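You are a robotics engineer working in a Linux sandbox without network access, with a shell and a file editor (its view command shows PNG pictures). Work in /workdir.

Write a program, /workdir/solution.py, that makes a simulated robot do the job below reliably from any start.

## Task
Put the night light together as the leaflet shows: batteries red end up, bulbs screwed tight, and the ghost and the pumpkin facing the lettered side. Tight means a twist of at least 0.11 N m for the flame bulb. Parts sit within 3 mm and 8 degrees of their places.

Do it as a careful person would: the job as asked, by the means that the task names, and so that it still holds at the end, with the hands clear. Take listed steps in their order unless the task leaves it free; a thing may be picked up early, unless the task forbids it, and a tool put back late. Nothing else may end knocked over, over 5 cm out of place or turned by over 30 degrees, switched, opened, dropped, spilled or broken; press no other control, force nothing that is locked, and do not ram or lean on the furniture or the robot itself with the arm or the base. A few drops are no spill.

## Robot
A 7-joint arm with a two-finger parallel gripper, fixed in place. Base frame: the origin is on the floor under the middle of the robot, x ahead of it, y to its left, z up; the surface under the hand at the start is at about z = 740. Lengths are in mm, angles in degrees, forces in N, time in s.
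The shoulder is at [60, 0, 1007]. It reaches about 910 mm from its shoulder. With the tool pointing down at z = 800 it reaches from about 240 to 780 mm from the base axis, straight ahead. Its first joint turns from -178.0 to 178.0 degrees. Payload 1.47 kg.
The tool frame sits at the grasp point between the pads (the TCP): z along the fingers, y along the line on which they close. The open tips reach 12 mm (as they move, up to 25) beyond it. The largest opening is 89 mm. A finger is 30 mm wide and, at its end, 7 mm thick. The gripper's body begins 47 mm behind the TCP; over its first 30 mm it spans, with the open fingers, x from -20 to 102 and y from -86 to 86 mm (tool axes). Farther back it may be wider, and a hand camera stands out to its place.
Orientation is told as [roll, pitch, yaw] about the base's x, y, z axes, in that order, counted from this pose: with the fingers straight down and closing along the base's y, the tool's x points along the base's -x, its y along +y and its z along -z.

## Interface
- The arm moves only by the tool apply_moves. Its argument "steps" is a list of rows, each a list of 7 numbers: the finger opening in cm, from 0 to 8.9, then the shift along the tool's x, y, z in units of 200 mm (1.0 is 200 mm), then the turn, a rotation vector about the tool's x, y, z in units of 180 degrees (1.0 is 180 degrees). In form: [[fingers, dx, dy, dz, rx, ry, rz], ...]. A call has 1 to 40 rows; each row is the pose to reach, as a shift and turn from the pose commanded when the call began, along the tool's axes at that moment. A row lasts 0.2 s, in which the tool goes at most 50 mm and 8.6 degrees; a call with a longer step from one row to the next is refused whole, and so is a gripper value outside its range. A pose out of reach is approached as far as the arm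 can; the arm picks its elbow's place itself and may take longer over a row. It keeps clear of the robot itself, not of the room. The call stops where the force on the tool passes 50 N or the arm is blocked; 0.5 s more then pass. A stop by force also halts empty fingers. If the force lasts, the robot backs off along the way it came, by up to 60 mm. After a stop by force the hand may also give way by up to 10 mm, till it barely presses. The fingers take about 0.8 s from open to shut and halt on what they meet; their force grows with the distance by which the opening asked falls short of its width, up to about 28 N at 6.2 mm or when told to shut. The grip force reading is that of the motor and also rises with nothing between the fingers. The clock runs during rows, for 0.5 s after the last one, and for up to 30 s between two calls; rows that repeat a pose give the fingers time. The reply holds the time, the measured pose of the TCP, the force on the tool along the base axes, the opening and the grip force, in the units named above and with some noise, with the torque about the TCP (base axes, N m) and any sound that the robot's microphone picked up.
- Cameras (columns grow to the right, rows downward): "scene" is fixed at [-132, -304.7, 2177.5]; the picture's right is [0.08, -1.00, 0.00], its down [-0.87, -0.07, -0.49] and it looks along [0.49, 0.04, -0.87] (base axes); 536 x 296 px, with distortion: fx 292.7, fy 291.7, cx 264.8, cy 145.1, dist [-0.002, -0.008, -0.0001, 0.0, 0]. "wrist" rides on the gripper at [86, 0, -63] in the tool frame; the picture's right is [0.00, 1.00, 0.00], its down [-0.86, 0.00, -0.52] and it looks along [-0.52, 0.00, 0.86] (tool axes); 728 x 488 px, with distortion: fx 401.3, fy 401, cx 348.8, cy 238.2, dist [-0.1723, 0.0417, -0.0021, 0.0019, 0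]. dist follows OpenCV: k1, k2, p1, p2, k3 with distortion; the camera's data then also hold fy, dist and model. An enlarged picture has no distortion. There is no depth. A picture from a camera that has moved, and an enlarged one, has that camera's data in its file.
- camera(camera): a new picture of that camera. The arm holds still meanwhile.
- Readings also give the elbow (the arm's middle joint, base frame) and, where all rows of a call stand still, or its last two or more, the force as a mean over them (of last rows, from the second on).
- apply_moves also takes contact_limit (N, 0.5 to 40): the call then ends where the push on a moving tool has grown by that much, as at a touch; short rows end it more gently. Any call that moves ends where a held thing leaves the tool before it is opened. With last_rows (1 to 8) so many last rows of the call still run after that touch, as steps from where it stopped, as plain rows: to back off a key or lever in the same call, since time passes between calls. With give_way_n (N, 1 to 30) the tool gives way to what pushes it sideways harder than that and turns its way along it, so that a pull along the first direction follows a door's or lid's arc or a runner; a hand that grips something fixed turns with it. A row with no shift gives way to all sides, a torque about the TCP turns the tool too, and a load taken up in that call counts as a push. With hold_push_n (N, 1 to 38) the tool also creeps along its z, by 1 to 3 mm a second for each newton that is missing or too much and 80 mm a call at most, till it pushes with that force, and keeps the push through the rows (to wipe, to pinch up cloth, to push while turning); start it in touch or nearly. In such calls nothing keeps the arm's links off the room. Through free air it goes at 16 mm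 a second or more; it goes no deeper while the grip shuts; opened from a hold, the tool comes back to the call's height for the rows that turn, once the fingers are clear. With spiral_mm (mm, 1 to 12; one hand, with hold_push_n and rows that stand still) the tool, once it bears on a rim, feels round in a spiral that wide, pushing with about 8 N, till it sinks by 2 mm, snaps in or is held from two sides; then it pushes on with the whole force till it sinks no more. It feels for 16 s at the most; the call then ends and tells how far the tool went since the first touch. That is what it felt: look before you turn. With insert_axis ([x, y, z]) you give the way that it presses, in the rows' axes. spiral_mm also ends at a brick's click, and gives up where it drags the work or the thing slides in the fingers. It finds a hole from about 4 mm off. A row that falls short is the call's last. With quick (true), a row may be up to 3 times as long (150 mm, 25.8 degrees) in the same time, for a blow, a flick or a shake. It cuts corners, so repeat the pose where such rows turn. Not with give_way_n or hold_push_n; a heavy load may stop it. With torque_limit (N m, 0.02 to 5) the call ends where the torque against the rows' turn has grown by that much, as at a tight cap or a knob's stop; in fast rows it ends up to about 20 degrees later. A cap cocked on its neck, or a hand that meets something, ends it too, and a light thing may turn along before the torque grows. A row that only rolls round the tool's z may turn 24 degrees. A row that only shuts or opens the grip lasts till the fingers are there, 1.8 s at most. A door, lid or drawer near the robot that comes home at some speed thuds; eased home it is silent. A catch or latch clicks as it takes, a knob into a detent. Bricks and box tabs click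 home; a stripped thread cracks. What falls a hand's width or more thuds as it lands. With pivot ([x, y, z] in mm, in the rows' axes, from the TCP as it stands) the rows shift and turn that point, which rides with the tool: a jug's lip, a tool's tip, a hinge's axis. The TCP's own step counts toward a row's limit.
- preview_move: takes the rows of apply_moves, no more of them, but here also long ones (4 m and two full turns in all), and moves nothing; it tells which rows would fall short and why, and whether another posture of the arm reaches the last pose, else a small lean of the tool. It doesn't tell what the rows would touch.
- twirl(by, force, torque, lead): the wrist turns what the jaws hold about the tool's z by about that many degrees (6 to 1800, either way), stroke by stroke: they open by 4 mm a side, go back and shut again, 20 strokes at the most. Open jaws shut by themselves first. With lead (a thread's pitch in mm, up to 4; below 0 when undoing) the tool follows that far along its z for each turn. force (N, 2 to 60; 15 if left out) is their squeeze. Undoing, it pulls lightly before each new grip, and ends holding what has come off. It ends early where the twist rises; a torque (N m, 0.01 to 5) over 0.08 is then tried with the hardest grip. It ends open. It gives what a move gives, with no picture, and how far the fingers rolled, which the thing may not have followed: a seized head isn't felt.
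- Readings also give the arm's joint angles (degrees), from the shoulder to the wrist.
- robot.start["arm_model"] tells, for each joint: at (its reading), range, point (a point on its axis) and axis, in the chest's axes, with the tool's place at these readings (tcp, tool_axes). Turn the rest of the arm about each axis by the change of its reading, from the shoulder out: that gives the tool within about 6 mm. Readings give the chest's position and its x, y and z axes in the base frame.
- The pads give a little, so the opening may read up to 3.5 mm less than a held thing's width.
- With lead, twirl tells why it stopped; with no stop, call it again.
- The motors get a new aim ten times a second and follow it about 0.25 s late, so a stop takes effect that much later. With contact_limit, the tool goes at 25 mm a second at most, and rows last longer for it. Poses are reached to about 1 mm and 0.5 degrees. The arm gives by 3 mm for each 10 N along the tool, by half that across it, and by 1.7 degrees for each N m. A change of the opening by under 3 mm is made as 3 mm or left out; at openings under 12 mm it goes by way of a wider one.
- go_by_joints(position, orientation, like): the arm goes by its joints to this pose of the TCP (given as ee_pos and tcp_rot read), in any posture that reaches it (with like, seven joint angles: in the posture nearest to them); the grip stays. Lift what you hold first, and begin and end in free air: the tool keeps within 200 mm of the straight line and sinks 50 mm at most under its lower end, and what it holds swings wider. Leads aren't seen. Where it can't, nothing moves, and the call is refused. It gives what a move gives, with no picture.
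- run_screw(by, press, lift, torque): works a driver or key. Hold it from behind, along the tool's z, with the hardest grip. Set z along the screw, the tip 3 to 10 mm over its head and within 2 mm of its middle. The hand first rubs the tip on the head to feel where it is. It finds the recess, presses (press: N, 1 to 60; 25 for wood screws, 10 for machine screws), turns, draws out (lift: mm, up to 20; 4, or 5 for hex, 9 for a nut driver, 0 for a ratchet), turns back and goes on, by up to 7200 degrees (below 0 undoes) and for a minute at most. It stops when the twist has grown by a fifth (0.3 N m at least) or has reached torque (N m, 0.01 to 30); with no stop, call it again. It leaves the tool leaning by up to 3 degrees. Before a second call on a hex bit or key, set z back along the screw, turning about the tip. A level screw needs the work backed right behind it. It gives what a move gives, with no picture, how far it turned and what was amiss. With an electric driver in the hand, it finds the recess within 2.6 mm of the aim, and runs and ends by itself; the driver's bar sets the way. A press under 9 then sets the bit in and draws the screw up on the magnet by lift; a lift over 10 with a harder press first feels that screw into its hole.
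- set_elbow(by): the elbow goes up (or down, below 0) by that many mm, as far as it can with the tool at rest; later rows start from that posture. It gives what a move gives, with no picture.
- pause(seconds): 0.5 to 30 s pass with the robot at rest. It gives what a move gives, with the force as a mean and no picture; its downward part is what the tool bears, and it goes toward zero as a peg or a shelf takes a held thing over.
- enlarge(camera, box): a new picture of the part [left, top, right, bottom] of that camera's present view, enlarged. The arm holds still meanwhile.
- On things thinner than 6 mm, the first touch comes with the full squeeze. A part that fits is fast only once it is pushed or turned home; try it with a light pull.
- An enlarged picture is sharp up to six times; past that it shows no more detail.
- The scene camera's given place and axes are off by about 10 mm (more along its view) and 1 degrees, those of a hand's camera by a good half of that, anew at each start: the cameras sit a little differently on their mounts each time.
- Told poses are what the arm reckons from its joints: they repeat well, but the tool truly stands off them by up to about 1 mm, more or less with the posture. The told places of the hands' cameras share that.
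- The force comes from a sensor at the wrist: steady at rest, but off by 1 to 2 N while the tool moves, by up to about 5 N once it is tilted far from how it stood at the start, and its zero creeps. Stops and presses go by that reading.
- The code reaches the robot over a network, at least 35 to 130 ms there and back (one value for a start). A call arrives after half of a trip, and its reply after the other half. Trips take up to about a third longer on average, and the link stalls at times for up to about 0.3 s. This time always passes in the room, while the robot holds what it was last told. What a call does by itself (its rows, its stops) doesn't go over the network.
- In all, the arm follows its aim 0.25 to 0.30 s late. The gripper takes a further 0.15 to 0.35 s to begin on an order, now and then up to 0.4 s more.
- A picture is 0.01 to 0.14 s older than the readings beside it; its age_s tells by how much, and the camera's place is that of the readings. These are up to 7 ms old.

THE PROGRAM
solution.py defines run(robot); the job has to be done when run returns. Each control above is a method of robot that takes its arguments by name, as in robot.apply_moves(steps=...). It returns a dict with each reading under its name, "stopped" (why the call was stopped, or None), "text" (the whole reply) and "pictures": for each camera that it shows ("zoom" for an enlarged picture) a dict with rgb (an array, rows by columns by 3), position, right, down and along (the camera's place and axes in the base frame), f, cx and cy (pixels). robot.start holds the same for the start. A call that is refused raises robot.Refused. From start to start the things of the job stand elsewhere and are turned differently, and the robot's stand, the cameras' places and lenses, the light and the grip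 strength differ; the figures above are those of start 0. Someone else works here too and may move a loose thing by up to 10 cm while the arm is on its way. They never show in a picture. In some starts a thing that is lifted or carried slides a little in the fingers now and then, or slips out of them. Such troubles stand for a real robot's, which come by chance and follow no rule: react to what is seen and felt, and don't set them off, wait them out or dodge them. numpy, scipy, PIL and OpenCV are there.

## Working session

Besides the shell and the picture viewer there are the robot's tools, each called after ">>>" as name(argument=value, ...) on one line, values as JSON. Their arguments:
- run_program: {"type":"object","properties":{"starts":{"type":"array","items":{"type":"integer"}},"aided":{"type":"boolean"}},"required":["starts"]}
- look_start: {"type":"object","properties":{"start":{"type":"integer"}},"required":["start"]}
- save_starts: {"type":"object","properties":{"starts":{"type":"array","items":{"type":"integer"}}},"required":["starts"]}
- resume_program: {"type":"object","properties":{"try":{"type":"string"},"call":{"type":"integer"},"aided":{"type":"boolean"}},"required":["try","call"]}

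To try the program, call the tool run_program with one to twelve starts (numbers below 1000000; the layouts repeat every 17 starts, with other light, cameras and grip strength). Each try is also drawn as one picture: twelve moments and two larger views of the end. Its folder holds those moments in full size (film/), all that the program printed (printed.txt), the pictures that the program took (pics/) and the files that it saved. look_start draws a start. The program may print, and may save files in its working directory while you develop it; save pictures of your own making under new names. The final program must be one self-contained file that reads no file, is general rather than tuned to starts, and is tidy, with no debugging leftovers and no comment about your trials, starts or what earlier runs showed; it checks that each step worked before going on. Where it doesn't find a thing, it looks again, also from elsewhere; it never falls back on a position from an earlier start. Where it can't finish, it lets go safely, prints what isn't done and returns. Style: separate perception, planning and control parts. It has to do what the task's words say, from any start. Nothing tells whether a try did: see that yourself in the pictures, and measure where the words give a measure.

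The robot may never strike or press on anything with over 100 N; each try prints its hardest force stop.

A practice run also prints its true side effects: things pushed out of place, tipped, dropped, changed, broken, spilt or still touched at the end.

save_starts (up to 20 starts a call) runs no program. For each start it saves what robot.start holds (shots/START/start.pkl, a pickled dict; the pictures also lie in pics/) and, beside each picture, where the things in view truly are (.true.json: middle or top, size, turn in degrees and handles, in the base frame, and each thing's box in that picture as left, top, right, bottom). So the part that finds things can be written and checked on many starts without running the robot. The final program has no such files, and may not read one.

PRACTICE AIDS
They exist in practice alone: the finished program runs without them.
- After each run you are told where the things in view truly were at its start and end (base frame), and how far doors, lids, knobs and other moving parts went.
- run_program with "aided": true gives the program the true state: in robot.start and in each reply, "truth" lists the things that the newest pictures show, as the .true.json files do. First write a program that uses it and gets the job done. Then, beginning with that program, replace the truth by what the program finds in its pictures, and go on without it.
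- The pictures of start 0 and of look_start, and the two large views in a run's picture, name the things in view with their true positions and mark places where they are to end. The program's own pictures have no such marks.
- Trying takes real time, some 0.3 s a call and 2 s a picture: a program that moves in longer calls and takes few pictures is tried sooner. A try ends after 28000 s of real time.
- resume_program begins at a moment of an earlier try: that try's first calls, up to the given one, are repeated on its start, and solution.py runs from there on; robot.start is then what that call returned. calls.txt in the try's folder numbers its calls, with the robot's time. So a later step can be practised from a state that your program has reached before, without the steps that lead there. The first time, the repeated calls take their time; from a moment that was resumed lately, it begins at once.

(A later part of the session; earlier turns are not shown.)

```bash
cd /workdir; ls; ls src dev runs; wc -l src/*.py dev/*.py; cat src/a_geom.py src/b_models.py
```

```text
__pycache__
dev
pics
runs
shots
solution.py
src
start0
dev:
ba.py
base.py
e1.py
e2.py
e3.py
e4.py
e5.py
e5lib.py
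e6.py
e7.py
e8.py
fit0.py
fit1.py
fit2.py
mk.sh
mont.py
tools.py
xlib.py

runs:
002_start1
003_start2
004_start9
005_start9
006_start10
007_start10
008_start10
009_start10
010_start10
011_start0
011_start3

src:
a_geom.py
b_models.py
c_view.py
d1_mat.py
e_calib.py
f_kin.py
g_plan.py
k_hand.py
  189 src/a_geom.py
  122 src/b_models.py
  171 src/c_view.py
   42 src/d1_mat.py
   42 src/e_calib.py
   66 src/f_kin.py
  121 src/g_plan.py
  110 src/k_hand.py
   48 dev/ba.py
   94 dev/base.py
   13 dev/e1.py
   27 dev/e2.py
   22 dev/e3.py
   16 dev/e4.py
   55 dev/e5.py
   51 dev/e5lib.py
   17 dev/e6.py
   26 dev/e7.py
   44 dev/e8.py
   31 dev/fit0.py
   24 dev/fit1.py
   57 dev/fit2.py
    9 dev/mont.py
   24 dev/tools.py
   29 dev/xlib.py
 1450 total
"""Assembles the night light: drip collars, batteries, flame bulbs, shades.

Parts: geometry and models, perception, planning, control, the job.
Lengths are in mm and angles in degrees, in the robot's base frame.
"""
import cv2
import numpy as np
from scipy.ndimage import map_coordinates
from scipy.optimize import least_squares
from scipy.spatial.transform import Rotation

# =============================================================================
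# Geometry and models
# =============================================================================

EX, EY, UP = np.eye(3)
TOOL_DOWN = np.diag([-1.0, 1.0, -1.0])

DESK_Z = 740.0
MAT_Z = 746.0
MAT_HALF = np.array([430.0, 160.0])


def unit(v):
    v = np.asarray(v, float)
    return v / np.maximum(np.linalg.norm(v, axis=-1, keepdims=True), 1e-12)


def turn(axis, degrees):
    return Rotation.from_rotvec(unit(axis) * degrees, degrees=True).as_matrix()


def turn_vector(R):
    return Rotation.from_matrix(R).as_rotvec(degrees=True)


def angle_between(a, b):
    return np.degrees(np.arccos(np.clip(np.sum(unit(a) * unit(b), axis=-1), -1, 1)))


def heading(v):
    return np.degrees(np.arctan2(v[1], v[0]))


def level(degrees):
    return np.array([np.cos(np.radians(degrees)), np.sin(np.radians(degrees)), 0.0])


def wrap(degrees):
    return (degrees + 180.0) % 360.0 - 180.0


def swing(a, b):
    """The least rotation that takes direction a to direction b."""
    axis = np.cross(a, b)
    if np.linalg.norm(axis) < 1e-9:
        axis = np.cross(a, EY if abs(a[1]) < 0.9 else EX)
    return turn(axis, angle_between(a, b))


def box_distance(points, low, high):
    q = np.maximum(np.asarray(low) - points, points - np.asarray(high))
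    return np.linalg.norm(np.maximum(q, 0), axis=-1) + np.minimum(q.max(axis=-1), 0)


def _ring(angles):
    return np.stack([np.cos(angles), np.sin(angles), np.zeros(len(angles))], 1)


class Pose:
    """A place p and an orientation R."""

    def __init__(self, p=(0, 0, 0), R=None):
        self.p = np.array(p, float)
        self.R = np.eye(3) if R is None else np.array(R, float)

    def __matmul__(self, other):
        return Pose(self.p + self.R @ other.p, self.R @ other.R)

    def __call__(self, points):
        return np.asarray(points, float) @ self.R.T + self.p

    def local(self, points):
        return (np.asarray(points, float) - self.p) @ self.R

    def inverse(self):
        return Pose(-self.R.T @ self.p, self.R.T)

    def shifted(self, by):
        return Pose(self.p + by, self.R)

    def turned(self, R, about):
        return Pose(about + R @ (self.p - about), R @ self.R)

    @property
    def axis(self):
        return self.R[:, 2]


class Shape:
    """A solid of revolution about z.

    The profile runs counter-clockwise through (radius, height, paint, rim): the paint
    is that of the band up to the next corner; a rim shows as a line from any side.
    """

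    CELL, MARGIN = 0.25, 6.0

    def __init__(self, *profile):
        self.corners = np.array([row[:2] for row in profile], float)
        self.paints = [row[2] for row in profile]
        self.rims = [len(row) > 3 for row in profile]
        self.bands = np.roll(self.corners, -1, axis=0) - self.corners
        self.normals = unit(self.bands[:, ::-1] * [1, -1])
        self.radius = self.corners[:, 0].max()
        self.low, self.height = self.corners[:, 1].min(), self.corners[:, 1].max()
        self.middle = np.array([0, 0, (self.low + self.height) / 2])
        self.reach = np.hypot(self.corners[:, 0], self.corners[:, 1] - self.middle[2]).max()
        self.cloud = self.surface(4.0)[0]
        self._field = None

    def _distance_field(self):
        r = np.arange(0, self.radius + self.MARGIN, self.CELL)
        h = np.arange(self.low - self.MARGIN, self.height + self.MARGIN, self.CELL)
        grid = np.stack(np.meshgrid(r, h, indexing="ij"), -1)
        nearest = np.full(grid.shape[:2], np.inf)
        inside = np.zeros(grid.shape[:2], bool)
        for corner, band in zip(self.corners, self.bands):
            if corner[0] == 0 and band[0] == 0:
                continue
            d = grid - corner
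            t = np.clip(d @ band / (band @ band), 0, 1)
            nearest = np.minimum(nearest, np.linalg.norm(d - t[..., None] * band, axis=-1))
            if band[1]:
                t = (d[..., 1] + 1e-6) / band[1]
                inside ^= (t >= 0) & (t < 1) & (d[..., 0] < t * band[0])
        return np.where(inside, -nearest, nearest)

    def distance(self, points):
        """Signed distance of points (in the shape's frame) from the surface."""
        if self._field is None:
            self._field = self._distance_field()
        at = np.stack([np.hypot(points[..., 0], points[..., 1]),
                       points[..., 2] - self.low + self.MARGIN]) / self.CELL
        top = np.reshape(self._field.shape, (2,) + (1,) * (at.ndim - 1)) - 1
        kept = np.clip(at, 0, top)
        near = map_coordinates(self._field, kept, order=1, mode="nearest")
        beyond = np.linalg.norm(at - kept, axis=0) * self.CELL
        return np.where(beyond > 0, np.hypot(near + 0.7 * beyond, 0.7 * beyond), near)

    def surface(self, spacing):
        """Points spread over the surface, with their normals and paints."""
        points, normals, paints = [], [], []
        for corner, band, normal, paint in zip(self.corners, self.bands, self.normals,
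                                               self.paints):
            count = max(1, round(np.linalg.norm(band) / spacing))
            for t in (np.arange(count) + 0.5) / count if paint else ():
                r, h = corner + t * band
                n = max(3, round(2 * np.pi * r / spacing))
                ring = _ring((np.arange(n) + t) * 2 * np.pi / n)
                points.append(r * ring + h * UP)
                normals.append(normal[0] * ring + normal[1] * UP)
                paints += [paint] * n
        return np.vstack(points), np.vstack(normals), np.array(paints)

    def outline(self, eye, spacing):
        """Points and tangents of the rims and contours for an eye in the shape's frame."""
        points, tangents = [], []
        for i, ((r, h), band, normal) in enumerate(zip(self.corners, self.bands, self.normals)):
            if r > 0 and (self.paints[i] or self.paints[i - 1]):
                n = max(8, round(2 * np.pi * r / spacing))
                ring = _ring(np.arange(n) * 2 * np.pi / n)
                sight = np.stack([ring @ eye - r, np.full(n, eye[2] - h)], 1)
                keep = self.rims[i] | ((sight @ normal > 0) != (sight @ self.normals[i - 1] > 0))
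                points.append(r * ring[keep] + h * UP)
                tangents.append(np.cross(UP, ring[keep]))
            if not self.paints[i] or normal[0] < 0.05:
                continue
            cosine = (r - normal[1] * (eye[2] - h) / normal[0]) / max(np.hypot(*eye[:2]), 1e-6)
            if abs(cosine) < 1:
                n = max(1, round(np.linalg.norm(band) / spacing))
                along = (r, h) + ((np.arange(n) + 0.5) / n)[:, None] * band
                sides = np.arctan2(eye[1], eye[0]) + np.arccos(cosine) * np.array([-1, 1])
                for out in _ring(sides):
                    points.append(along[:, :1] * out + along[:, 1:] * UP)
                    tangents.append(np.tile(unit(band[0] * out + band[1] * UP), (n, 1)))
        return np.vstack(points), np.vstack(tangents)


RIM = True
SHAPES = {
    "collar": Shape((11.74, 0, "gold", RIM), (22, 0, "gold"), (26.95, 3.7, "gold"),
                    (26.95, 4.1, "gold"), (22, 1.5, "gold"), (16.45, 1.5, "gold"),
                    (16.45, 16.6, "gold"), (15.5, 17.4, "gold"), (11.74, 17.4, "gold", RIM)),
    "battery": Shape((0, 0, "steel"), (6.3, 0, "steel"), (6.97, 0.7, "blue", RIM),
                     (6.97, 38.5, "red", RIM), (6.97, 47.9, "steel", RIM), (6.5, 48.7, "steel"),
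                     (2.5, 48.7, None), (2.5, 50, None), (0, 50, None)),
    "bulb": Shape((0, 20, None), (12.6, 20, None), (12.6, 0, "white", RIM),
                  (15.15, 0, "white", RIM), (15.47, 2, "white"), (15.47, 21.2, "white"),
                  (14.7, 23.8, "white"), (8.5, 23.8, "white"), (8.5, 34, "white", RIM),
                  (6.1, 34, "amber"), (7.95, 40.9, "amber"), (6.65, 48, "amber"),
                  (0.8, 59.7, "amber"), (0, 59.7, None)),
    "ghost": Shape((0, 40, None), (10, 40, None), (10, 0, "white", RIM), (23.3, 0, "white"),
                   (22.3, 20.2, "white"), (20.9, 38.4, "white"), (17.2, 49.6, "white"),
                   (11.25, 55.8, "white"), (5.7, 58.4, "white"), (0, 59, None)),
    "pumpkin": Shape((0, 40, None), (10, 40, None), (10, 0, "orange", RIM), (18, 0, "orange"),
                     (24.7, 8.5, "orange"), (26.9, 20.4, "orange"), (25.2, 33.7, "orange"),
                     (22.1, 39.7, "orange"), (12, 46, "orange"), (3.8, 46, "stalk"),
                     (2.9, 55.6, "stalk"), (0, 55.6, None)),
    "corn": Shape((0, 40, None), (10, 40, None), (10, 0, "yellow", RIM), (23.5, 0, "yellow"),
                  (24, 14.8, "orange", RIM), (20.4, 29.2, "orange"), (16, 41.3, "white", RIM),
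                  (10.7, 53, "white"), (4, 60.2, "white"), (0, 60.2, None)),
    "cup": Shape((0, 0, None), (14, 0, "wood", RIM), (14, 16, "wood", RIM),
                 (7.7, 16, None, RIM), (7.7, 1, None), (0, 1, None)),
}

TUBE = Shape((0, -61.8, None), (11.2, -61.8, "white", RIM), (11.2, -2.0, "white"),
             (10.1, 0, "white"), (8.6, 0, None, RIM), (8.6, -46, None), (0, -46, None))
POST = Shape((0, -40, None), (12, -40, "dark"), (16, -5, "dark"), (16, 0, "dark"), (0, 0, None))
STAND_HALF, STAND_THICKNESS = np.array([125.0, 45.0]), 20.0
# In the stand's frame the lettered side is -y; the tubes run from left to right as seen from it.
TUBE_TOPS = np.array([[-80, 0, 102.0], [0, 0, 127.0], [80, 0, 102.0]])
STAND_BODY = [(TUBE, Pose(top)) for top in TUBE_TOPS]

# The leaflet's frame lies in the middle of its foot, with y away from the reader.
LEAFLET_HALF_WIDTH, LEAFLET_TOP = 210.0, np.array([0.0, 140.0, 265.0])


def tip_depth(opening):
    """How far the finger tips stand beyond the TCP at this opening."""
    return np.sqrt(55.0 ** 2 - (opening / 2 - 9.0) ** 2) - 30.0


def finger_boxes(opening):
    """The fingers as boxes (low and high corner) in the tool frame."""
    tip, inner = tip_depth(opening), opening / 2
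    boxes = []
    for half_width, thick, start, end in ((15, 7, 0, 45), (12, 13, 11, 45), (17, 24, 40, 60)):
        for y in ((inner, inner + thick), (-inner - thick, -inner)):
            boxes.append(((-half_width, y[0], tip - end), (half_width, y[1], tip - start)))
    return boxes


def hand_boxes(opening):
    """Fingers, linkage, body, camera, its bar and the box behind, grown by a safety margin."""
    wide = max(opening / 2 + 42, 62)
    rest = [((-20, -wide, -95), (20, wide, max(tip_depth(opening) - 57, -40))),
            ((-38, -54, -250), (38, 54, -75)), ((68, -16, -88), (103, 16, -46)),
            ((30, -10, -125), (85, 10, -62)), ((-70, -20, -135), (-30, 20, -77))]
    boxes = np.array(finger_boxes(opening) + rest, float)
    margins = np.array([0, 0, 0.5, 0.5, 1, 1, 1, 5, 4, 4, 6])[:, None]
    return boxes[:, 0] - margins, boxes[:, 1] + margins


class Thing:
    """A part, or a cup of the mat. A face looks along -y of the pose."""

    def __init__(self, kind, pose):
        self.kind, self.shape, self.pose = kind, SHAPES[kind], pose
        self.tube = None
        self.face_known = False

    @property
    def middle(self):
        return self.pose(self.shape.middle)

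    @property
    def body(self):
        return [(self.shape, Pose())]


class World:
    """What is known of the desk."""

    def __init__(self):
        self.mat = self.stand = self.leaflet = None
        self.things = []

    def support(self, points, slack=0.0):
        """The height of the mat or the desk under these points."""
        if self.mat is None:
            return np.full(np.shape(points)[:-1], MAT_Z)
        on_mat = np.all(np.abs(self.mat.local(points)[..., :2]) < MAT_HALF + slack, axis=-1)
        return self.mat.p[2] - np.where(on_mat, 0.0, MAT_Z - DESK_Z)

    def solids(self, without=()):
        solids = [(thing.shape, thing.pose) for thing in self.things if thing not in without]
        if self.stand is not None and "stand" not in without:
            solids += [(TUBE, self.stand @ Pose(top)) for top in TUBE_TOPS]
            solids += [(POST, self.stand @ Pose(top + TUBE.low * UP)) for top in TUBE_TOPS]
        return solids

    def obstacles(self, without=()):
        """Points on everything that stands on the desk."""
        clouds = [np.zeros((0, 3))]
        clouds += [pose(shape.cloud) for shape, pose in self.solids(without)]
        if self.stand is not None and "stand" not in without:
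            x, y = STAND_HALF
            plate = grid_points(np.linspace(-x, x, 51), np.linspace(-y, y, 19), [STAND_THICKNESS])
            clouds.append(self.stand(plate))
        if self.leaflet is not None:
            across = np.linspace(-LEAFLET_HALF_WIDTH - 8, LEAFLET_HALF_WIDTH + 8, 37)
            sheet = across[:, None, None] * EX + np.linspace(0, 1.03, 27)[:, None] * LEAFLET_TOP
            clouds.append(self.leaflet(sheet.reshape(-1, 3) - 8 * EY))
        return np.vstack(clouds)


def grid_points(xs, ys, zs):
    return np.stack(np.meshgrid(xs, ys, zs, indexing="ij"), -1).reshape(-1, 3)
```

```bash
cd /workdir; cat src/c_view.py src/d1_mat.py src/e_calib.py
```

```text
# =============================================================================
# Perception
# =============================================================================

class View:
    """A picture of the wrist camera, with the camera's pose corrected by the mount's error."""

    def __init__(self, picture, tool, opening, mount_error):
        self.rgb = np.ascontiguousarray(picture["rgb"])
        self.size = np.array(self.rgb.shape[1::-1])
        self.f = np.array([picture["f"], picture.get("fy", picture["f"])])
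        self.centre = np.array([picture["cx"], picture["cy"]])
        self.dist = np.array(picture.get("dist", np.zeros(5)), float)
        axes = np.array([picture["right"], picture["down"], picture["along"]]).T
        self.told = Pose(picture["position"], Rotation.from_matrix(axes).as_matrix())
        self.camera = self.told @ mount_error
        self.tool, self.opening = tool, opening
        self._contrast = None

    @property
    def eye(self):
        return self.camera.p

    def project(self, points):
        q = self.camera.local(points)
        depth = np.maximum(q[..., 2], 1e-3)
        x, y = np.clip(q[..., 0] / depth, -1.6, 1.6), np.clip(q[..., 1] / depth, -1.6, 1.6)
        k1, k2, p1, p2 = self.dist[:4]
        r2 = x * x + y * y
        radial = 1 + k1 * r2 + k2 * r2 * r2
        return np.stack([x * radial + 2 * p1 * x * y + p2 * (r2 + 2 * x * x),
                         y * radial + 2 * p2 * x * y + p1 * (r2 + 2 * y * y)],
                        -1) * self.f + self.centre

    def directions(self, pixels):
        """Unit rays through these pixels, in the camera's frame."""
        K = np.array([[self.f[0], 0, self.centre[0]], [0, self.f[1], self.centre[1]], [0, 0, 1]])
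        flat = cv2.undistortPointsIter(np.asarray(pixels, float).reshape(-1, 1, 2), K, self.dist,
                                       None, None, (cv2.TERM_CRITERIA_COUNT, 20, 0))[:, 0]
        return unit(np.c_[flat, np.ones(len(flat))])

    def on_level(self, pixels, z):
        """Where the rays through these pixels meet the height z."""
        rays = self.directions(pixels) @ self.camera.R.T
        return self.eye + rays * ((z - self.eye[2]) / np.minimum(rays[:, 2], -1e-3))[:, None]

    def framed(self, pixels, border=2):
        return np.all((pixels >= border) & (pixels <= self.size - 1 - border), axis=-1)

    def behind_fingers(self, points, margin=1.0):
        eye = self.tool.local(self.eye)
        rays = self.tool.local(points) - eye
        rays = np.where(np.abs(rays) < 1e-9, 1e-9, rays)
        hidden = np.zeros(rays.shape[:-1], bool)
        for low, high in finger_boxes(self.opening):
            t1 = (np.array(low) - margin - eye) / rays
            t2 = (np.array(high) + margin - eye) / rays
            enter, leave = np.minimum(t1, t2).max(-1), np.maximum(t1, t2).min(-1)
            hidden |= (enter < leave) & (enter < 1) & (leave > 0)
        return hidden

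    def sees(self, points, solids=(), margin=1.0):
        """Which points lie in the picture, hidden neither by the fingers nor by these solids."""
        seen = self.framed(self.project(points)) & ~self.behind_fingers(points, margin)
        rays = unit(self.eye - points)
        for shape, pose in solids:
            to_middle = pose(shape.middle) - points
            along = np.sum(to_middle * rays, axis=1)
            near = seen & (along > -shape.reach) & (
                np.sum(to_middle ** 2, axis=1) - along ** 2 < shape.reach ** 2)
            if near.any():
                first = np.maximum(along[near] - shape.reach, 0.5)[:, None]
                t = first + (along[near, None] + shape.reach - first) * np.linspace(0, 1, 50) ** 1.3
                march = points[near, None] + t[..., None] * rays[near, None]
                seen[near] = shape.distance(pose.local(march)).min(axis=1) > -0.12
        return seen

    def contrast(self, pixels):
        """Brightness and two colour differences at these pixels."""
        if self._contrast is None:
            mix = np.array([[0.33, 0.33, 0.33], [1.2, -1.2, 0], [0.5, 0.5, -1.0]], np.float32)
            self._contrast = cv2.GaussianBlur(self.rgb.astype(np.float32) @ mix.T, (0, 0), 0.8)
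        return sample(self._contrast, pixels)


def sample(image, pixels):
    at = pixels.astype(np.float32)
    return cv2.remap(image, at[..., 0], at[..., 1], cv2.INTER_LINEAR,
                     borderMode=cv2.BORDER_REPLICATE)


class Edges:
    """The outline of a body in one view, with the picture's edges found across it."""

    def __init__(self, view, body, pose, others, span):
        solids = [(shape, pose @ place) for shape, place in body]
        pixel = np.linalg.norm(solids[0][1].p - view.eye) / view.f[0]
        points, tangents = [], []
        for shape, place in solids:
            p, t = shape.outline(place.local(view.eye), max(1.0, 2 * pixel))
            points.append(place(p))
            tangents.append(t @ place.R.T)
        points, tangents = np.vstack(points), np.vstack(tangents)
        across = np.cross(unit(points - view.eye), tangents)
        keep = np.linalg.norm(across, axis=1) > 0.15
        keep[keep] = view.sees(points[keep], solids + list(others))
        self.pixel, self.eye = pixel, view.eye
        self.start, self.across = points[keep], unit(across[keep])
        self.points = pose.local(self.start)
        self.offsets = self.strength = np.zeros((0, 1))
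        if keep.any():
            self._search(view, tangents[keep], span)

    def _search(self, view, tangents, span):
        step = max(0.7 * self.pixel, span / 40)
        offsets = np.arange(-np.ceil(span / step) - 2, np.ceil(span / step) + 3) * step
        line = self.start[:, None] + offsets[:, None] * self.across[:, None]
        side = max(0.3, self.pixel) * tangents[:, None]
        colour = sum(view.contrast(view.project(line + k * side)) for k in (-1, 0, 1)) / 3
        slope = np.linalg.norm(colour[:, 2:] - colour[:, :-2], axis=2)
        before, here, after = slope[:, :-2], slope[:, 1:-1], slope[:, 2:]
        peak = (here >= before) & (here > after) & (here > 4.0)
        peak &= view.framed(view.project(line[:, 2:-2]))
        shift = 0.5 * (before - after) / np.minimum(before - 2 * here + after, -1e-6)
        self.offsets = offsets[2:-2] + step * np.clip(shift, -0.5, 0.5)
        self.strength = np.where(peak, here / (here + 25.0), 0.0)

    def match(self, pose, spread):
        """Each outline point's gap to its likeliest edge, and how much that counts."""
        moved = np.sum((pose(self.points) - self.start) * self.across, axis=1)
        gaps = self.offsets - moved[:, None]
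        weight = self.strength / (1 + (gaps / max(spread, 0.7 * self.pixel)) ** 2) ** 2
        rows, best = np.arange(len(gaps)), weight.argmax(axis=1)
        return gaps[rows, best], weight[rows, best]


def fit_outline(views, body, pose, prior, others=(), spans=(4.0, 2.0, 1.0)):
    """Moves a body, a list of (shape, place), until its outline lies on the views' edges.

    prior(pose) gives misfits, in standard deviations, with what else is known.
    Returns the pose and the share of the outline that found an edge.
    """
    middle = np.mean([place(shape.middle) for shape, place in body], axis=0)

    def nudged(base, d):
        return base.turned(Rotation.from_rotvec(d[3:]).as_matrix(), base(middle)).shifted(d[:3])

    for span in spans:
        edges = [Edges(view, body, pose, others, 1.3 * span) for view in views]
        edges = [e for e in edges if len(e.points)]
        if not edges:
            return pose, 0.0
        for spread in span * np.array([1, 0.8, 0.6, 0.45, 0.35, 0.28, 0.25]):
            misfit = prior(pose)
            J = np.stack([(prior(nudged(pose, d)) - misfit) / 1e-4 for d in 1e-4 * np.eye(6)], 1)
            H = J.T @ J + np.diag([0.05, 0.05, 0.05, 30, 30, 30])
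            g = -J.T @ misfit
            for e in edges:
                gaps, weight = e.match(pose, spread)
                J = np.c_[e.across, np.cross(pose(e.points) - pose(middle), e.across)]
                weight = weight / (0.25 ** 2 + e.pixel ** 2 + 0.2 * spread ** 2)
                H += J.T @ (J * weight[:, None])
                g += J.T @ (weight * gaps)
            pose = nudged(pose, np.linalg.solve(H, g))
    found = []
    for e in edges:
        gaps, weight = e.match(pose, 0.4)
        found.append((np.abs(gaps) < max(0.45, e.pixel)) & (weight > 0.05))
    return pose, float(np.concatenate(found).mean())


PLAN_CELL = 3.0
PLAN_POINTS = grid_points(np.arange(-500, 1150, PLAN_CELL), np.arange(-1050, 1050, PLAN_CELL), [0])
PLAN_POINTS = PLAN_POINTS.reshape(550, 700, 3)


def greenish(rgb):
    r, g, b = np.moveaxis(rgb.astype(np.float32), -1, 0)
    return (g > 1.02 * r) & (2 * g - r - b > 0.17 * g) & (g > 45)


def plan_votes(views, masks, z):
    """For each cell of a floor plan at height z: how many views see it, how many in the mask."""
    points = PLAN_POINTS + z * UP
    seen, marked = np.zeros((2,) + points.shape[:2])
    for view, mask in zip(views, masks):
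        pixels = view.project(points)
        visible = view.framed(pixels)
        visible[visible] = ~view.behind_fingers(points[visible], margin=6.0)
        seen += visible
        marked += visible & (sample(mask.astype(np.float32), pixels) > 0.5)
    return seen, marked


def largest_patch(mask):
    count, labels, stats, _ = cv2.connectedComponentsWithStats(mask.astype(np.uint8))
    return labels == 1 + stats[1:, cv2.CC_STAT_AREA].argmax() if count > 1 else mask


def find_mat(views):
    """The pose of the part of the mat that is seen (y away from the robot), and if that is all."""
    seen, green = plan_votes(views, [greenish(cv2.blur(v.rgb, (5, 5))) for v in views], MAT_Z)
    mask = cv2.morphologyEx((green > 0.45 * seen).astype(np.uint8), cv2.MORPH_OPEN, np.ones((5, 5)))
    points = PLAN_POINTS[largest_patch(cv2.dilate(mask, np.ones((9, 9))) > 0) & (mask > 0)]
    if len(points) < 500:
        return None, False
    middle, size, angle = cv2.minAreaRect(points[:, :2].astype(np.float32))
    angle += 90 * (size[0] < size[1])
    angle += 180 * (level(angle + 90)[:2] @ middle < 0)
    whole = np.all(np.abs(np.sort(size)[::-1] - 2 * MAT_HALF) < 30)
    return Pose([*middle, MAT_Z], turn(UP, angle)), bool(whole)


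def matched_rays(views):
    """For each pair of views, the rays (in their cameras' frames) to features seen in both."""
    sift, matcher, features = cv2.SIFT_create(900, contrastThreshold=0.015), cv2.BFMatcher(), []
    for view in views:
        keys, looks = sift.detectAndCompute(cv2.cvtColor(view.rgb, cv2.COLOR_RGB2GRAY), None)
        if len(keys) > 20:
            rays = view.directions(np.array([key.pt for key in keys]) - 0.25)
            free = ~view.behind_fingers(view.camera(400 * rays), margin=4.0)
            features.append((view, rays[free], looks[free]))
    for i, (a, rays_a, looks_a) in enumerate(features):
        for b, rays_b, looks_b in features[:i]:
            pairs = [(m.queryIdx, m.trainIdx) for m, n in matcher.knnMatch(looks_a, looks_b, k=2)
                     if m.distance < 0.7 * n.distance]
            if len(pairs) > 10 and np.linalg.norm(a.eye - b.eye) > 20:
                yield a, b, rays_a[[m for m, _ in pairs]], rays_b[[n for _, n in pairs]]


def calibrate(views):
    """The camera's true pose in its told frame: the one at which matched rays meet."""
    pairs = list(matched_rays(views))

    def mount(x):
        return Pose(x[:3], Rotation.from_rotvec(x[3:], degrees=True).as_matrix())

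    def pixel_gaps(x):
        error, gaps = mount(x), [np.zeros(0)]
        for a, b, rays_a, rays_b in pairs:
            first, second = a.told @ error, b.told @ error
            base, rays_b = unit(second.p - first.p), rays_b @ second.R.T
            normal_a, normal_b = np.cross(base, rays_a @ first.R.T), np.cross(base, rays_b)
            gaps.append(a.f[0] * np.sum(normal_a * rays_b, axis=1)
                        / np.sqrt(np.sum(normal_a ** 2 + normal_b ** 2, axis=1)))
        return np.concatenate(gaps)

    x = np.zeros(6)
    for scale in (4.0, 1.5, 0.5):
        keep = np.abs(pixel_gaps(x)) < 6 * scale
        x = least_squares(lambda x: np.r_[pixel_gaps(x)[keep], x / [10, 10, 10, 1, 1, 1]], x,
                          loss="cauchy", f_scale=scale, x_scale="jac").x
    return mount(x)
```

```bash
cd /workdir; cat src/f_kin.py src/g_plan.py src/k_hand.py
```

```text
# =============================================================================
# Planning
# =============================================================================

class ArmModel:
    """Kinematics of the arm, for many poses at once."""

    def __init__(self, start):
        model, chest = start["arm_model"], np.array(start["chest position"])
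        self.home = np.array(model["at"], float)
        self.limits = np.array(model["range"], float)
        self.points = np.array(model["point"]) + chest
        self.axes = unit(model["axis"])
        self.tool = Pose(np.array(model["tcp"]) + chest,
                         Rotation.from_matrix(np.array(model["tool_axes"]).T).as_matrix())
        self.shoulder = self.points[0]

    def forward(self, Q):
        """Tool places and orientations, and each joint's point and axis."""
        R, t = np.tile(np.eye(3), (len(Q), 1, 1)), np.zeros((len(Q), 3))
        points, axes = [], []
        for point, axis, angle in zip(self.points, self.axes, np.radians(Q - self.home).T):
            points.append(R @ point + t)
            axes.append(R @ axis)
            K = np.cross(np.eye(3), axis)
            R = R @ (np.eye(3) + np.sin(angle)[:, None, None] * K
                     + (1 - np.cos(angle))[:, None, None] * (K @ K))
            t = points[-1] - R @ point
        return R @ self.tool.p + t, R @ self.tool.R, np.stack(points, 1), np.stack(axes, 1)

    def solve(self, poses, free_roll=False):
        """Elbow-up joint angles for these poses, and how much each strains the arm.

        The strain is infinite where the pose is out of reach; with free_roll the last
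        joint's range is left aside.
        """
        p, R = np.array([x.p for x in poses]), np.array([x.R for x in poses])
        out = p - 247 * R[:, :, 2] - self.shoulder
        Q = np.tile([0.0, 10, 0, 100, 0, 60, 0], (len(p), 1))
        Q[:, 0] = np.degrees(np.arctan2(out[:, 1], out[:, 0]))
        spin = np.swapaxes(self.forward(Q)[1], 1, 2) @ R
        Q[:, 6] = np.degrees(np.arctan2(spin[:, 1, 0] - spin[:, 0, 1],
                                        spin[:, 0, 0] + spin[:, 1, 1]))
        low, high = self.limits[:, 0] + 6, self.limits[:, 1] - 6
        low[3], low[6], high[6] = 30, -720, 720
        for i in range(45):
            tip, frame, points, axes = self.forward(Q)
            error = np.c_[p - tip, 200 * Rotation.from_matrix(
                R @ np.swapaxes(frame, 1, 2)).as_rotvec()]
            J = np.concatenate([np.cross(axes, tip[:, None] - points), 200 * axes], 2)
            inverse = J @ np.linalg.inv(np.swapaxes(J, 1, 2) @ J + 100 * np.eye(6))
            relax = -np.radians(Q) * [0, 0, 0.4, 0, 0.1, 0, 0] * (i < 33)
            wanted = error - np.einsum("nji,nj->ni", J, relax)
            step = np.degrees(relax + np.einsum("nij,nj->ni", inverse, wanted))
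            step *= 15 / np.maximum(np.abs(step).max(axis=1, keepdims=True), 15)
            Q = np.clip(Q + step, low, high)
        Q[:, 6] = wrap(Q[:, 6])
        strain = (np.maximum(48 - Q[:, 3], 0) / 12 + np.maximum(Q[:, 3] - 150, 0) / 12
                  + np.maximum(np.abs(Q[:, 6]) - 140, 0) / 20
                  + np.maximum(np.abs(Q[:, 4]) - 45, 0) / 30 + np.maximum(12 - Q[:, 5], 0) / 40)
        missed = np.linalg.norm(error, axis=1) > 1
        if not free_roll:
            missed |= np.abs(Q[:, 6]) > self.limits[6, 1] - 10
        return Q, np.where(missed, np.inf, strain)


CORNERS = grid_points([0, 0.5, 1], [0, 1], [0, 1])


def hand_points(opening):
    low, high = hand_boxes(opening)
    return (low[:, None] + CORNERS * (high - low)[:, None]).reshape(-1, 3)


def hand_gap(tool, opening, cloud):
    """The distance from the hand to the nearest of these points, 40 at most."""
    low, high = hand_boxes(opening)
    points = tool.local(cloud)
    points = points[np.all((points > low.min(0) - 40) & (points < high.max(0) + 40), axis=1)]
    return min(40.0, box_distance(points[:, None], low, high).min()) if len(points) else 40.0


def approach(tool):
    """The way by which the hand comes to a grasp and leaves it."""
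    return unit(UP - 0.7 * tool.axis)


class Planner:
    """Finds poses and ways that the arm reaches and that touch nothing."""

    def __init__(self, model, world, mount):
        self.model, self.world, self.mount = model, world, mount

    def floor_gap(self, tool, opening):
        points = tool(hand_points(opening))
        return (points[:, 2] - self.world.support(points, slack=4.0)).min()

    def arm_gap(self, joints, cloud):
        """The room that the wrist and the forearm have."""
        points = self.model.forward(joints[None])[2][0]
        balls = np.vstack([np.linspace(points[3], points[5], 8), np.linspace(points[5], points[6], 4)])
        tall = cloud[cloud[:, 2] > balls[:, 2].min() - 100][::3]
        nearest = np.linalg.norm(tall[:, None] - balls, axis=2).min() if len(tall) else np.inf
        return min(nearest, balls[:, 2].min() - MAT_Z) - 60

    def ceiling(self):
        """The height above which the hand passes over the stand and all parts."""
        tops = [pose(shape.cloud)[:, 2].max() for shape, pose in self.world.solids()]
        return max(tops + [MAT_Z + TUBE_TOPS[1, 2]]) + 15

    def _overhead(self, pose, points, ceiling):
        """This pose, raised over the ceiling and drawn back from the leaflet."""
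        pose = pose.shifted(max(0.0, ceiling - pose(points)[:, 2].min()) * UP)
        leaflet = self.world.leaflet
        if leaflet is not None:
            x, y, z = leaflet.local(pose(points)).T
            beside = (np.abs(x) < LEAFLET_HALF_WIDTH + 60) & (z < LEAFLET_TOP[2] + 40)
            if beside.any():
                excess = (y - z * LEAFLET_TOP[1] / LEAFLET_TOP[2])[beside].max() + 35
                pose = pose.shifted(-max(0.0, excess) * leaflet.R[:, 1])
        return pose

    def _within_reach(self, pose):
        inward = unit((self.model.shoulder - pose.p) * [1, 1, 0])
        options = [pose.shifted(d * inward) for d in (0, 15, 30, 50, 75, 105, 140, -30, -60)]
        Q, strain = self.model.solve(options, free_roll=True)
        best = np.argmin(np.where(np.isfinite(strain), np.arange(len(options)), 99))
        return options[best], Q[best]

    def route(self, start, joints, goal, opening, load):
        """Waypoints up, over everything, to above the goal, and the joint angles there."""
        points, ceiling = np.vstack([hand_points(opening), load]), self.ceiling()
        first, q_first = self._within_reach(self._overhead(start, points, ceiling))
        last, q_last = self._within_reach(self._overhead(goal, points, ceiling))
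        q_first[6] = joints[6] + wrap(q_first[6] - joints[6])
        count = 1 + int(max(np.linalg.norm(last.p - first.p) / 34,
                            np.abs(q_last - q_first).max() / 7))
        t = np.arange(1, count + 1)[:, None] / count
        frames = self.model.forward(q_first + t * (q_last - q_first))[1]
        way = [self._overhead(Pose(p, R), points, ceiling)
               for p, R in zip(first.p + t * (last.p - first.p), frames)]
        return [first] + way[:-1] + [last], q_last

    def tool_for_view(self, target, azimuth, elevation, distance, roll=0.0):
        """The tool pose from which the camera looks at the target toward this azimuth."""
        along = turn(level(azimuth + 90), elevation) @ level(azimuth)
        right = turn(along, roll) @ level(azimuth + 90)
        camera = Pose(target - distance * along, np.array([right, np.cross(along, right), along]).T)
        return camera @ self.mount.inverse()

    def best_free(self, tools, costs, joints, opening=89.0, room=20.0):
        """The cheapest of these tool poses that is in reach and in free air, or None."""
        Q, strain = self.model.solve(tools)
        total = np.asarray(costs) + strain + np.abs(Q[:, 6] - joints[6]) / 400
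        cloud = self.world.obstacles()
        for i in np.argsort(total)[:np.isfinite(total).sum()]:
            if min(hand_gap(tools[i], opening, cloud), self.arm_gap(Q[i], cloud),
                   self.floor_gap(tools[i], opening) - 50) > room:
                return tools[i]
        return None

    def overview(self, target, joints, height=430.0):
        """A pose from which the camera looks about straight down on the target."""
        outward = heading(target - self.model.shoulder)
        facing = outward if self.world.mat is None else heading(self.world.mat.R[:, 1])
        options = [(elevation, less, twist) for elevation in (88, 78, 68, 58)
                   for less in (0, 50, 100) for twist in (0, 25, -25, 50, -50)]
        tools = [self.tool_for_view(target, outward, elevation, height - less,
                                    180 + twist + wrap(outward - facing))
                 for elevation, less, twist in options]
        return self.best_free(tools, [(90 - elevation) / 20 + less / 60 + abs(twist) / 25
                                      for elevation, less, twist in options], joints)

    def close_view(self, target, joints, azimuth=None, elevation=50.0, distance=210.0):
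        """A pose for a near look at the target, toward about this azimuth if one is given."""
        outward = heading(target - self.model.shoulder)
        options = [(az, el, roll) for el in (elevation, elevation + 12, elevation + 24)
                   for az in (np.arange(0, 360, 30) + outward + 15 if azimuth is None
                              else azimuth + np.array([0, 15, -15, 30, -30, 45, -45]))
                   for roll in (0, 35, -35, 80, -80, 180)]
        tools = [self.tool_for_view(target, az, el, distance, roll) for az, el, roll in options]
        costs = [(0 if azimuth is None else abs(az - azimuth) / 20) + (el - elevation) / 12
                 + (angle_between(tool.axis, -UP) / 45) ** 2
                 for (az, el, _), tool in zip(options, tools)]
        return self.best_free(tools, costs, joints)


# =============================================================================
# Control
# =============================================================================

def reported_pose(reply):
    turned = Rotation.from_euler("xyz", reply["tcp_rot"], degrees=True).as_matrix()
    return Pose(reply["ee_pos"], turned @ TOOL_DOWN)


def between(a, b, t):
    spin = Rotation.from_rotvec(t * turn_vector(a.R.T @ b.R), degrees=True).as_matrix()
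    return Pose(a.p + t * (b.p - a.p), a.R @ spin)


class Hand:
    """Moves the tool and the fingers, and takes the pictures."""

    MAX_ROWS = 40

    def __init__(self, robot):
        self.robot, self.reply = robot, robot.start
        self.model = ArmModel(robot.start)
        self.asked_opening = 89.0
        self.mount_error = Pose()
        self.first_picture = robot.start["pictures"]["wrist"]
        self.told_mount = self.pose.inverse() @ self._view(self.first_picture).told

    @property
    def pose(self):
        return reported_pose(self.reply)

    @property
    def joints(self):
        return np.array(self.reply["joint angles"], float)

    @property
    def opening(self):
        return float(self.reply["opening"])

    @property
    def force(self):
        return np.array(self.reply["ft_force"], float)

    def send(self, poses, **options):
        """One call through these poses. Returns why it stopped, or None."""
        base = self.pose
        rows = [[self.asked_opening / 10, *(base.local(pose.p) / 200),
                 *(turn_vector(base.R.T @ pose.R) / 180)] for pose in poses]
        self.reply = self.robot.apply_moves(steps=np.array(rows).tolist(), **options)
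        short = [key for key in self.reply if key.startswith("out of reach")]
        return self.reply["stopped"] or (short[0] if short else None)

    def move(self, *waypoints, step=35.0, **options):
        """Goes straight from waypoint to waypoint. Returns why it stopped, or None."""
        poses = [self.pose]
        for goal in waypoints:
            start = poses[-1]
            count = int(np.ceil(max(np.linalg.norm(goal.p - start.p) / step, 1e-6,
                                    np.linalg.norm(turn_vector(start.R.T @ goal.R)) / 7.5)))
            poses += [between(start, goal, (i + 1) / count) for i in range(count)]
        poses = poses[1:]
        while poses:
            base = self.pose.R
            count = 1
            while (count < min(len(poses), self.MAX_ROWS)
                   and np.linalg.norm(turn_vector(base.T @ poses[count].R)) < 100):
                count += 1
            stopped = self.send(poses[:count], **options)
            if stopped:
                return stopped
            poses = poses[count:]
        return None

    def set_fingers(self, opening):
        self.asked_opening = float(np.clip(opening, 0, 89))
        return self.send([self.pose] * 2)

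    def go_by_joints(self, pose, joints):
        orientation = Rotation.from_matrix(pose.R @ TOOL_DOWN.T).as_euler("xyz", degrees=True)
        try:
            self.reply = self.robot.go_by_joints(position=pose.p.tolist(),
                                                 orientation=orientation.tolist(),
                                                 like=joints.tolist())
        except self.robot.Refused as refusal:
            return str(refusal)
        return self.reply["stopped"]

    def _view(self, picture):
        return View(picture, self.pose, self.opening, self.mount_error)

    def look(self):
        return self._view(self.robot.camera(camera="wrist")["pictures"]["wrist"])

    def present_view(self):
        """The camera's geometry as it stands now, without a new picture."""
        view = self._view(self.first_picture)
        view.camera = self.pose @ self.told_mount @ self.mount_error
        return view

    def look_at(self, points):
        """An enlarged picture that takes in these points."""
        view = self.present_view()
        pixels = np.clip(view.project(points), 0, view.size)
        low, high = pixels.min(axis=0), pixels.max(axis=0)
        half = view.size / 2 * np.clip(((high - low) / view.size).max(), 1 / 6, 1)
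        middle = np.clip((low + high) / 2, half, view.size - half)
        box = np.r_[middle - half, middle + half].round().astype(int).tolist()
        return self._view(self.robot.enlarge(camera="wrist", box=box)["pictures"]["zoom"])
```

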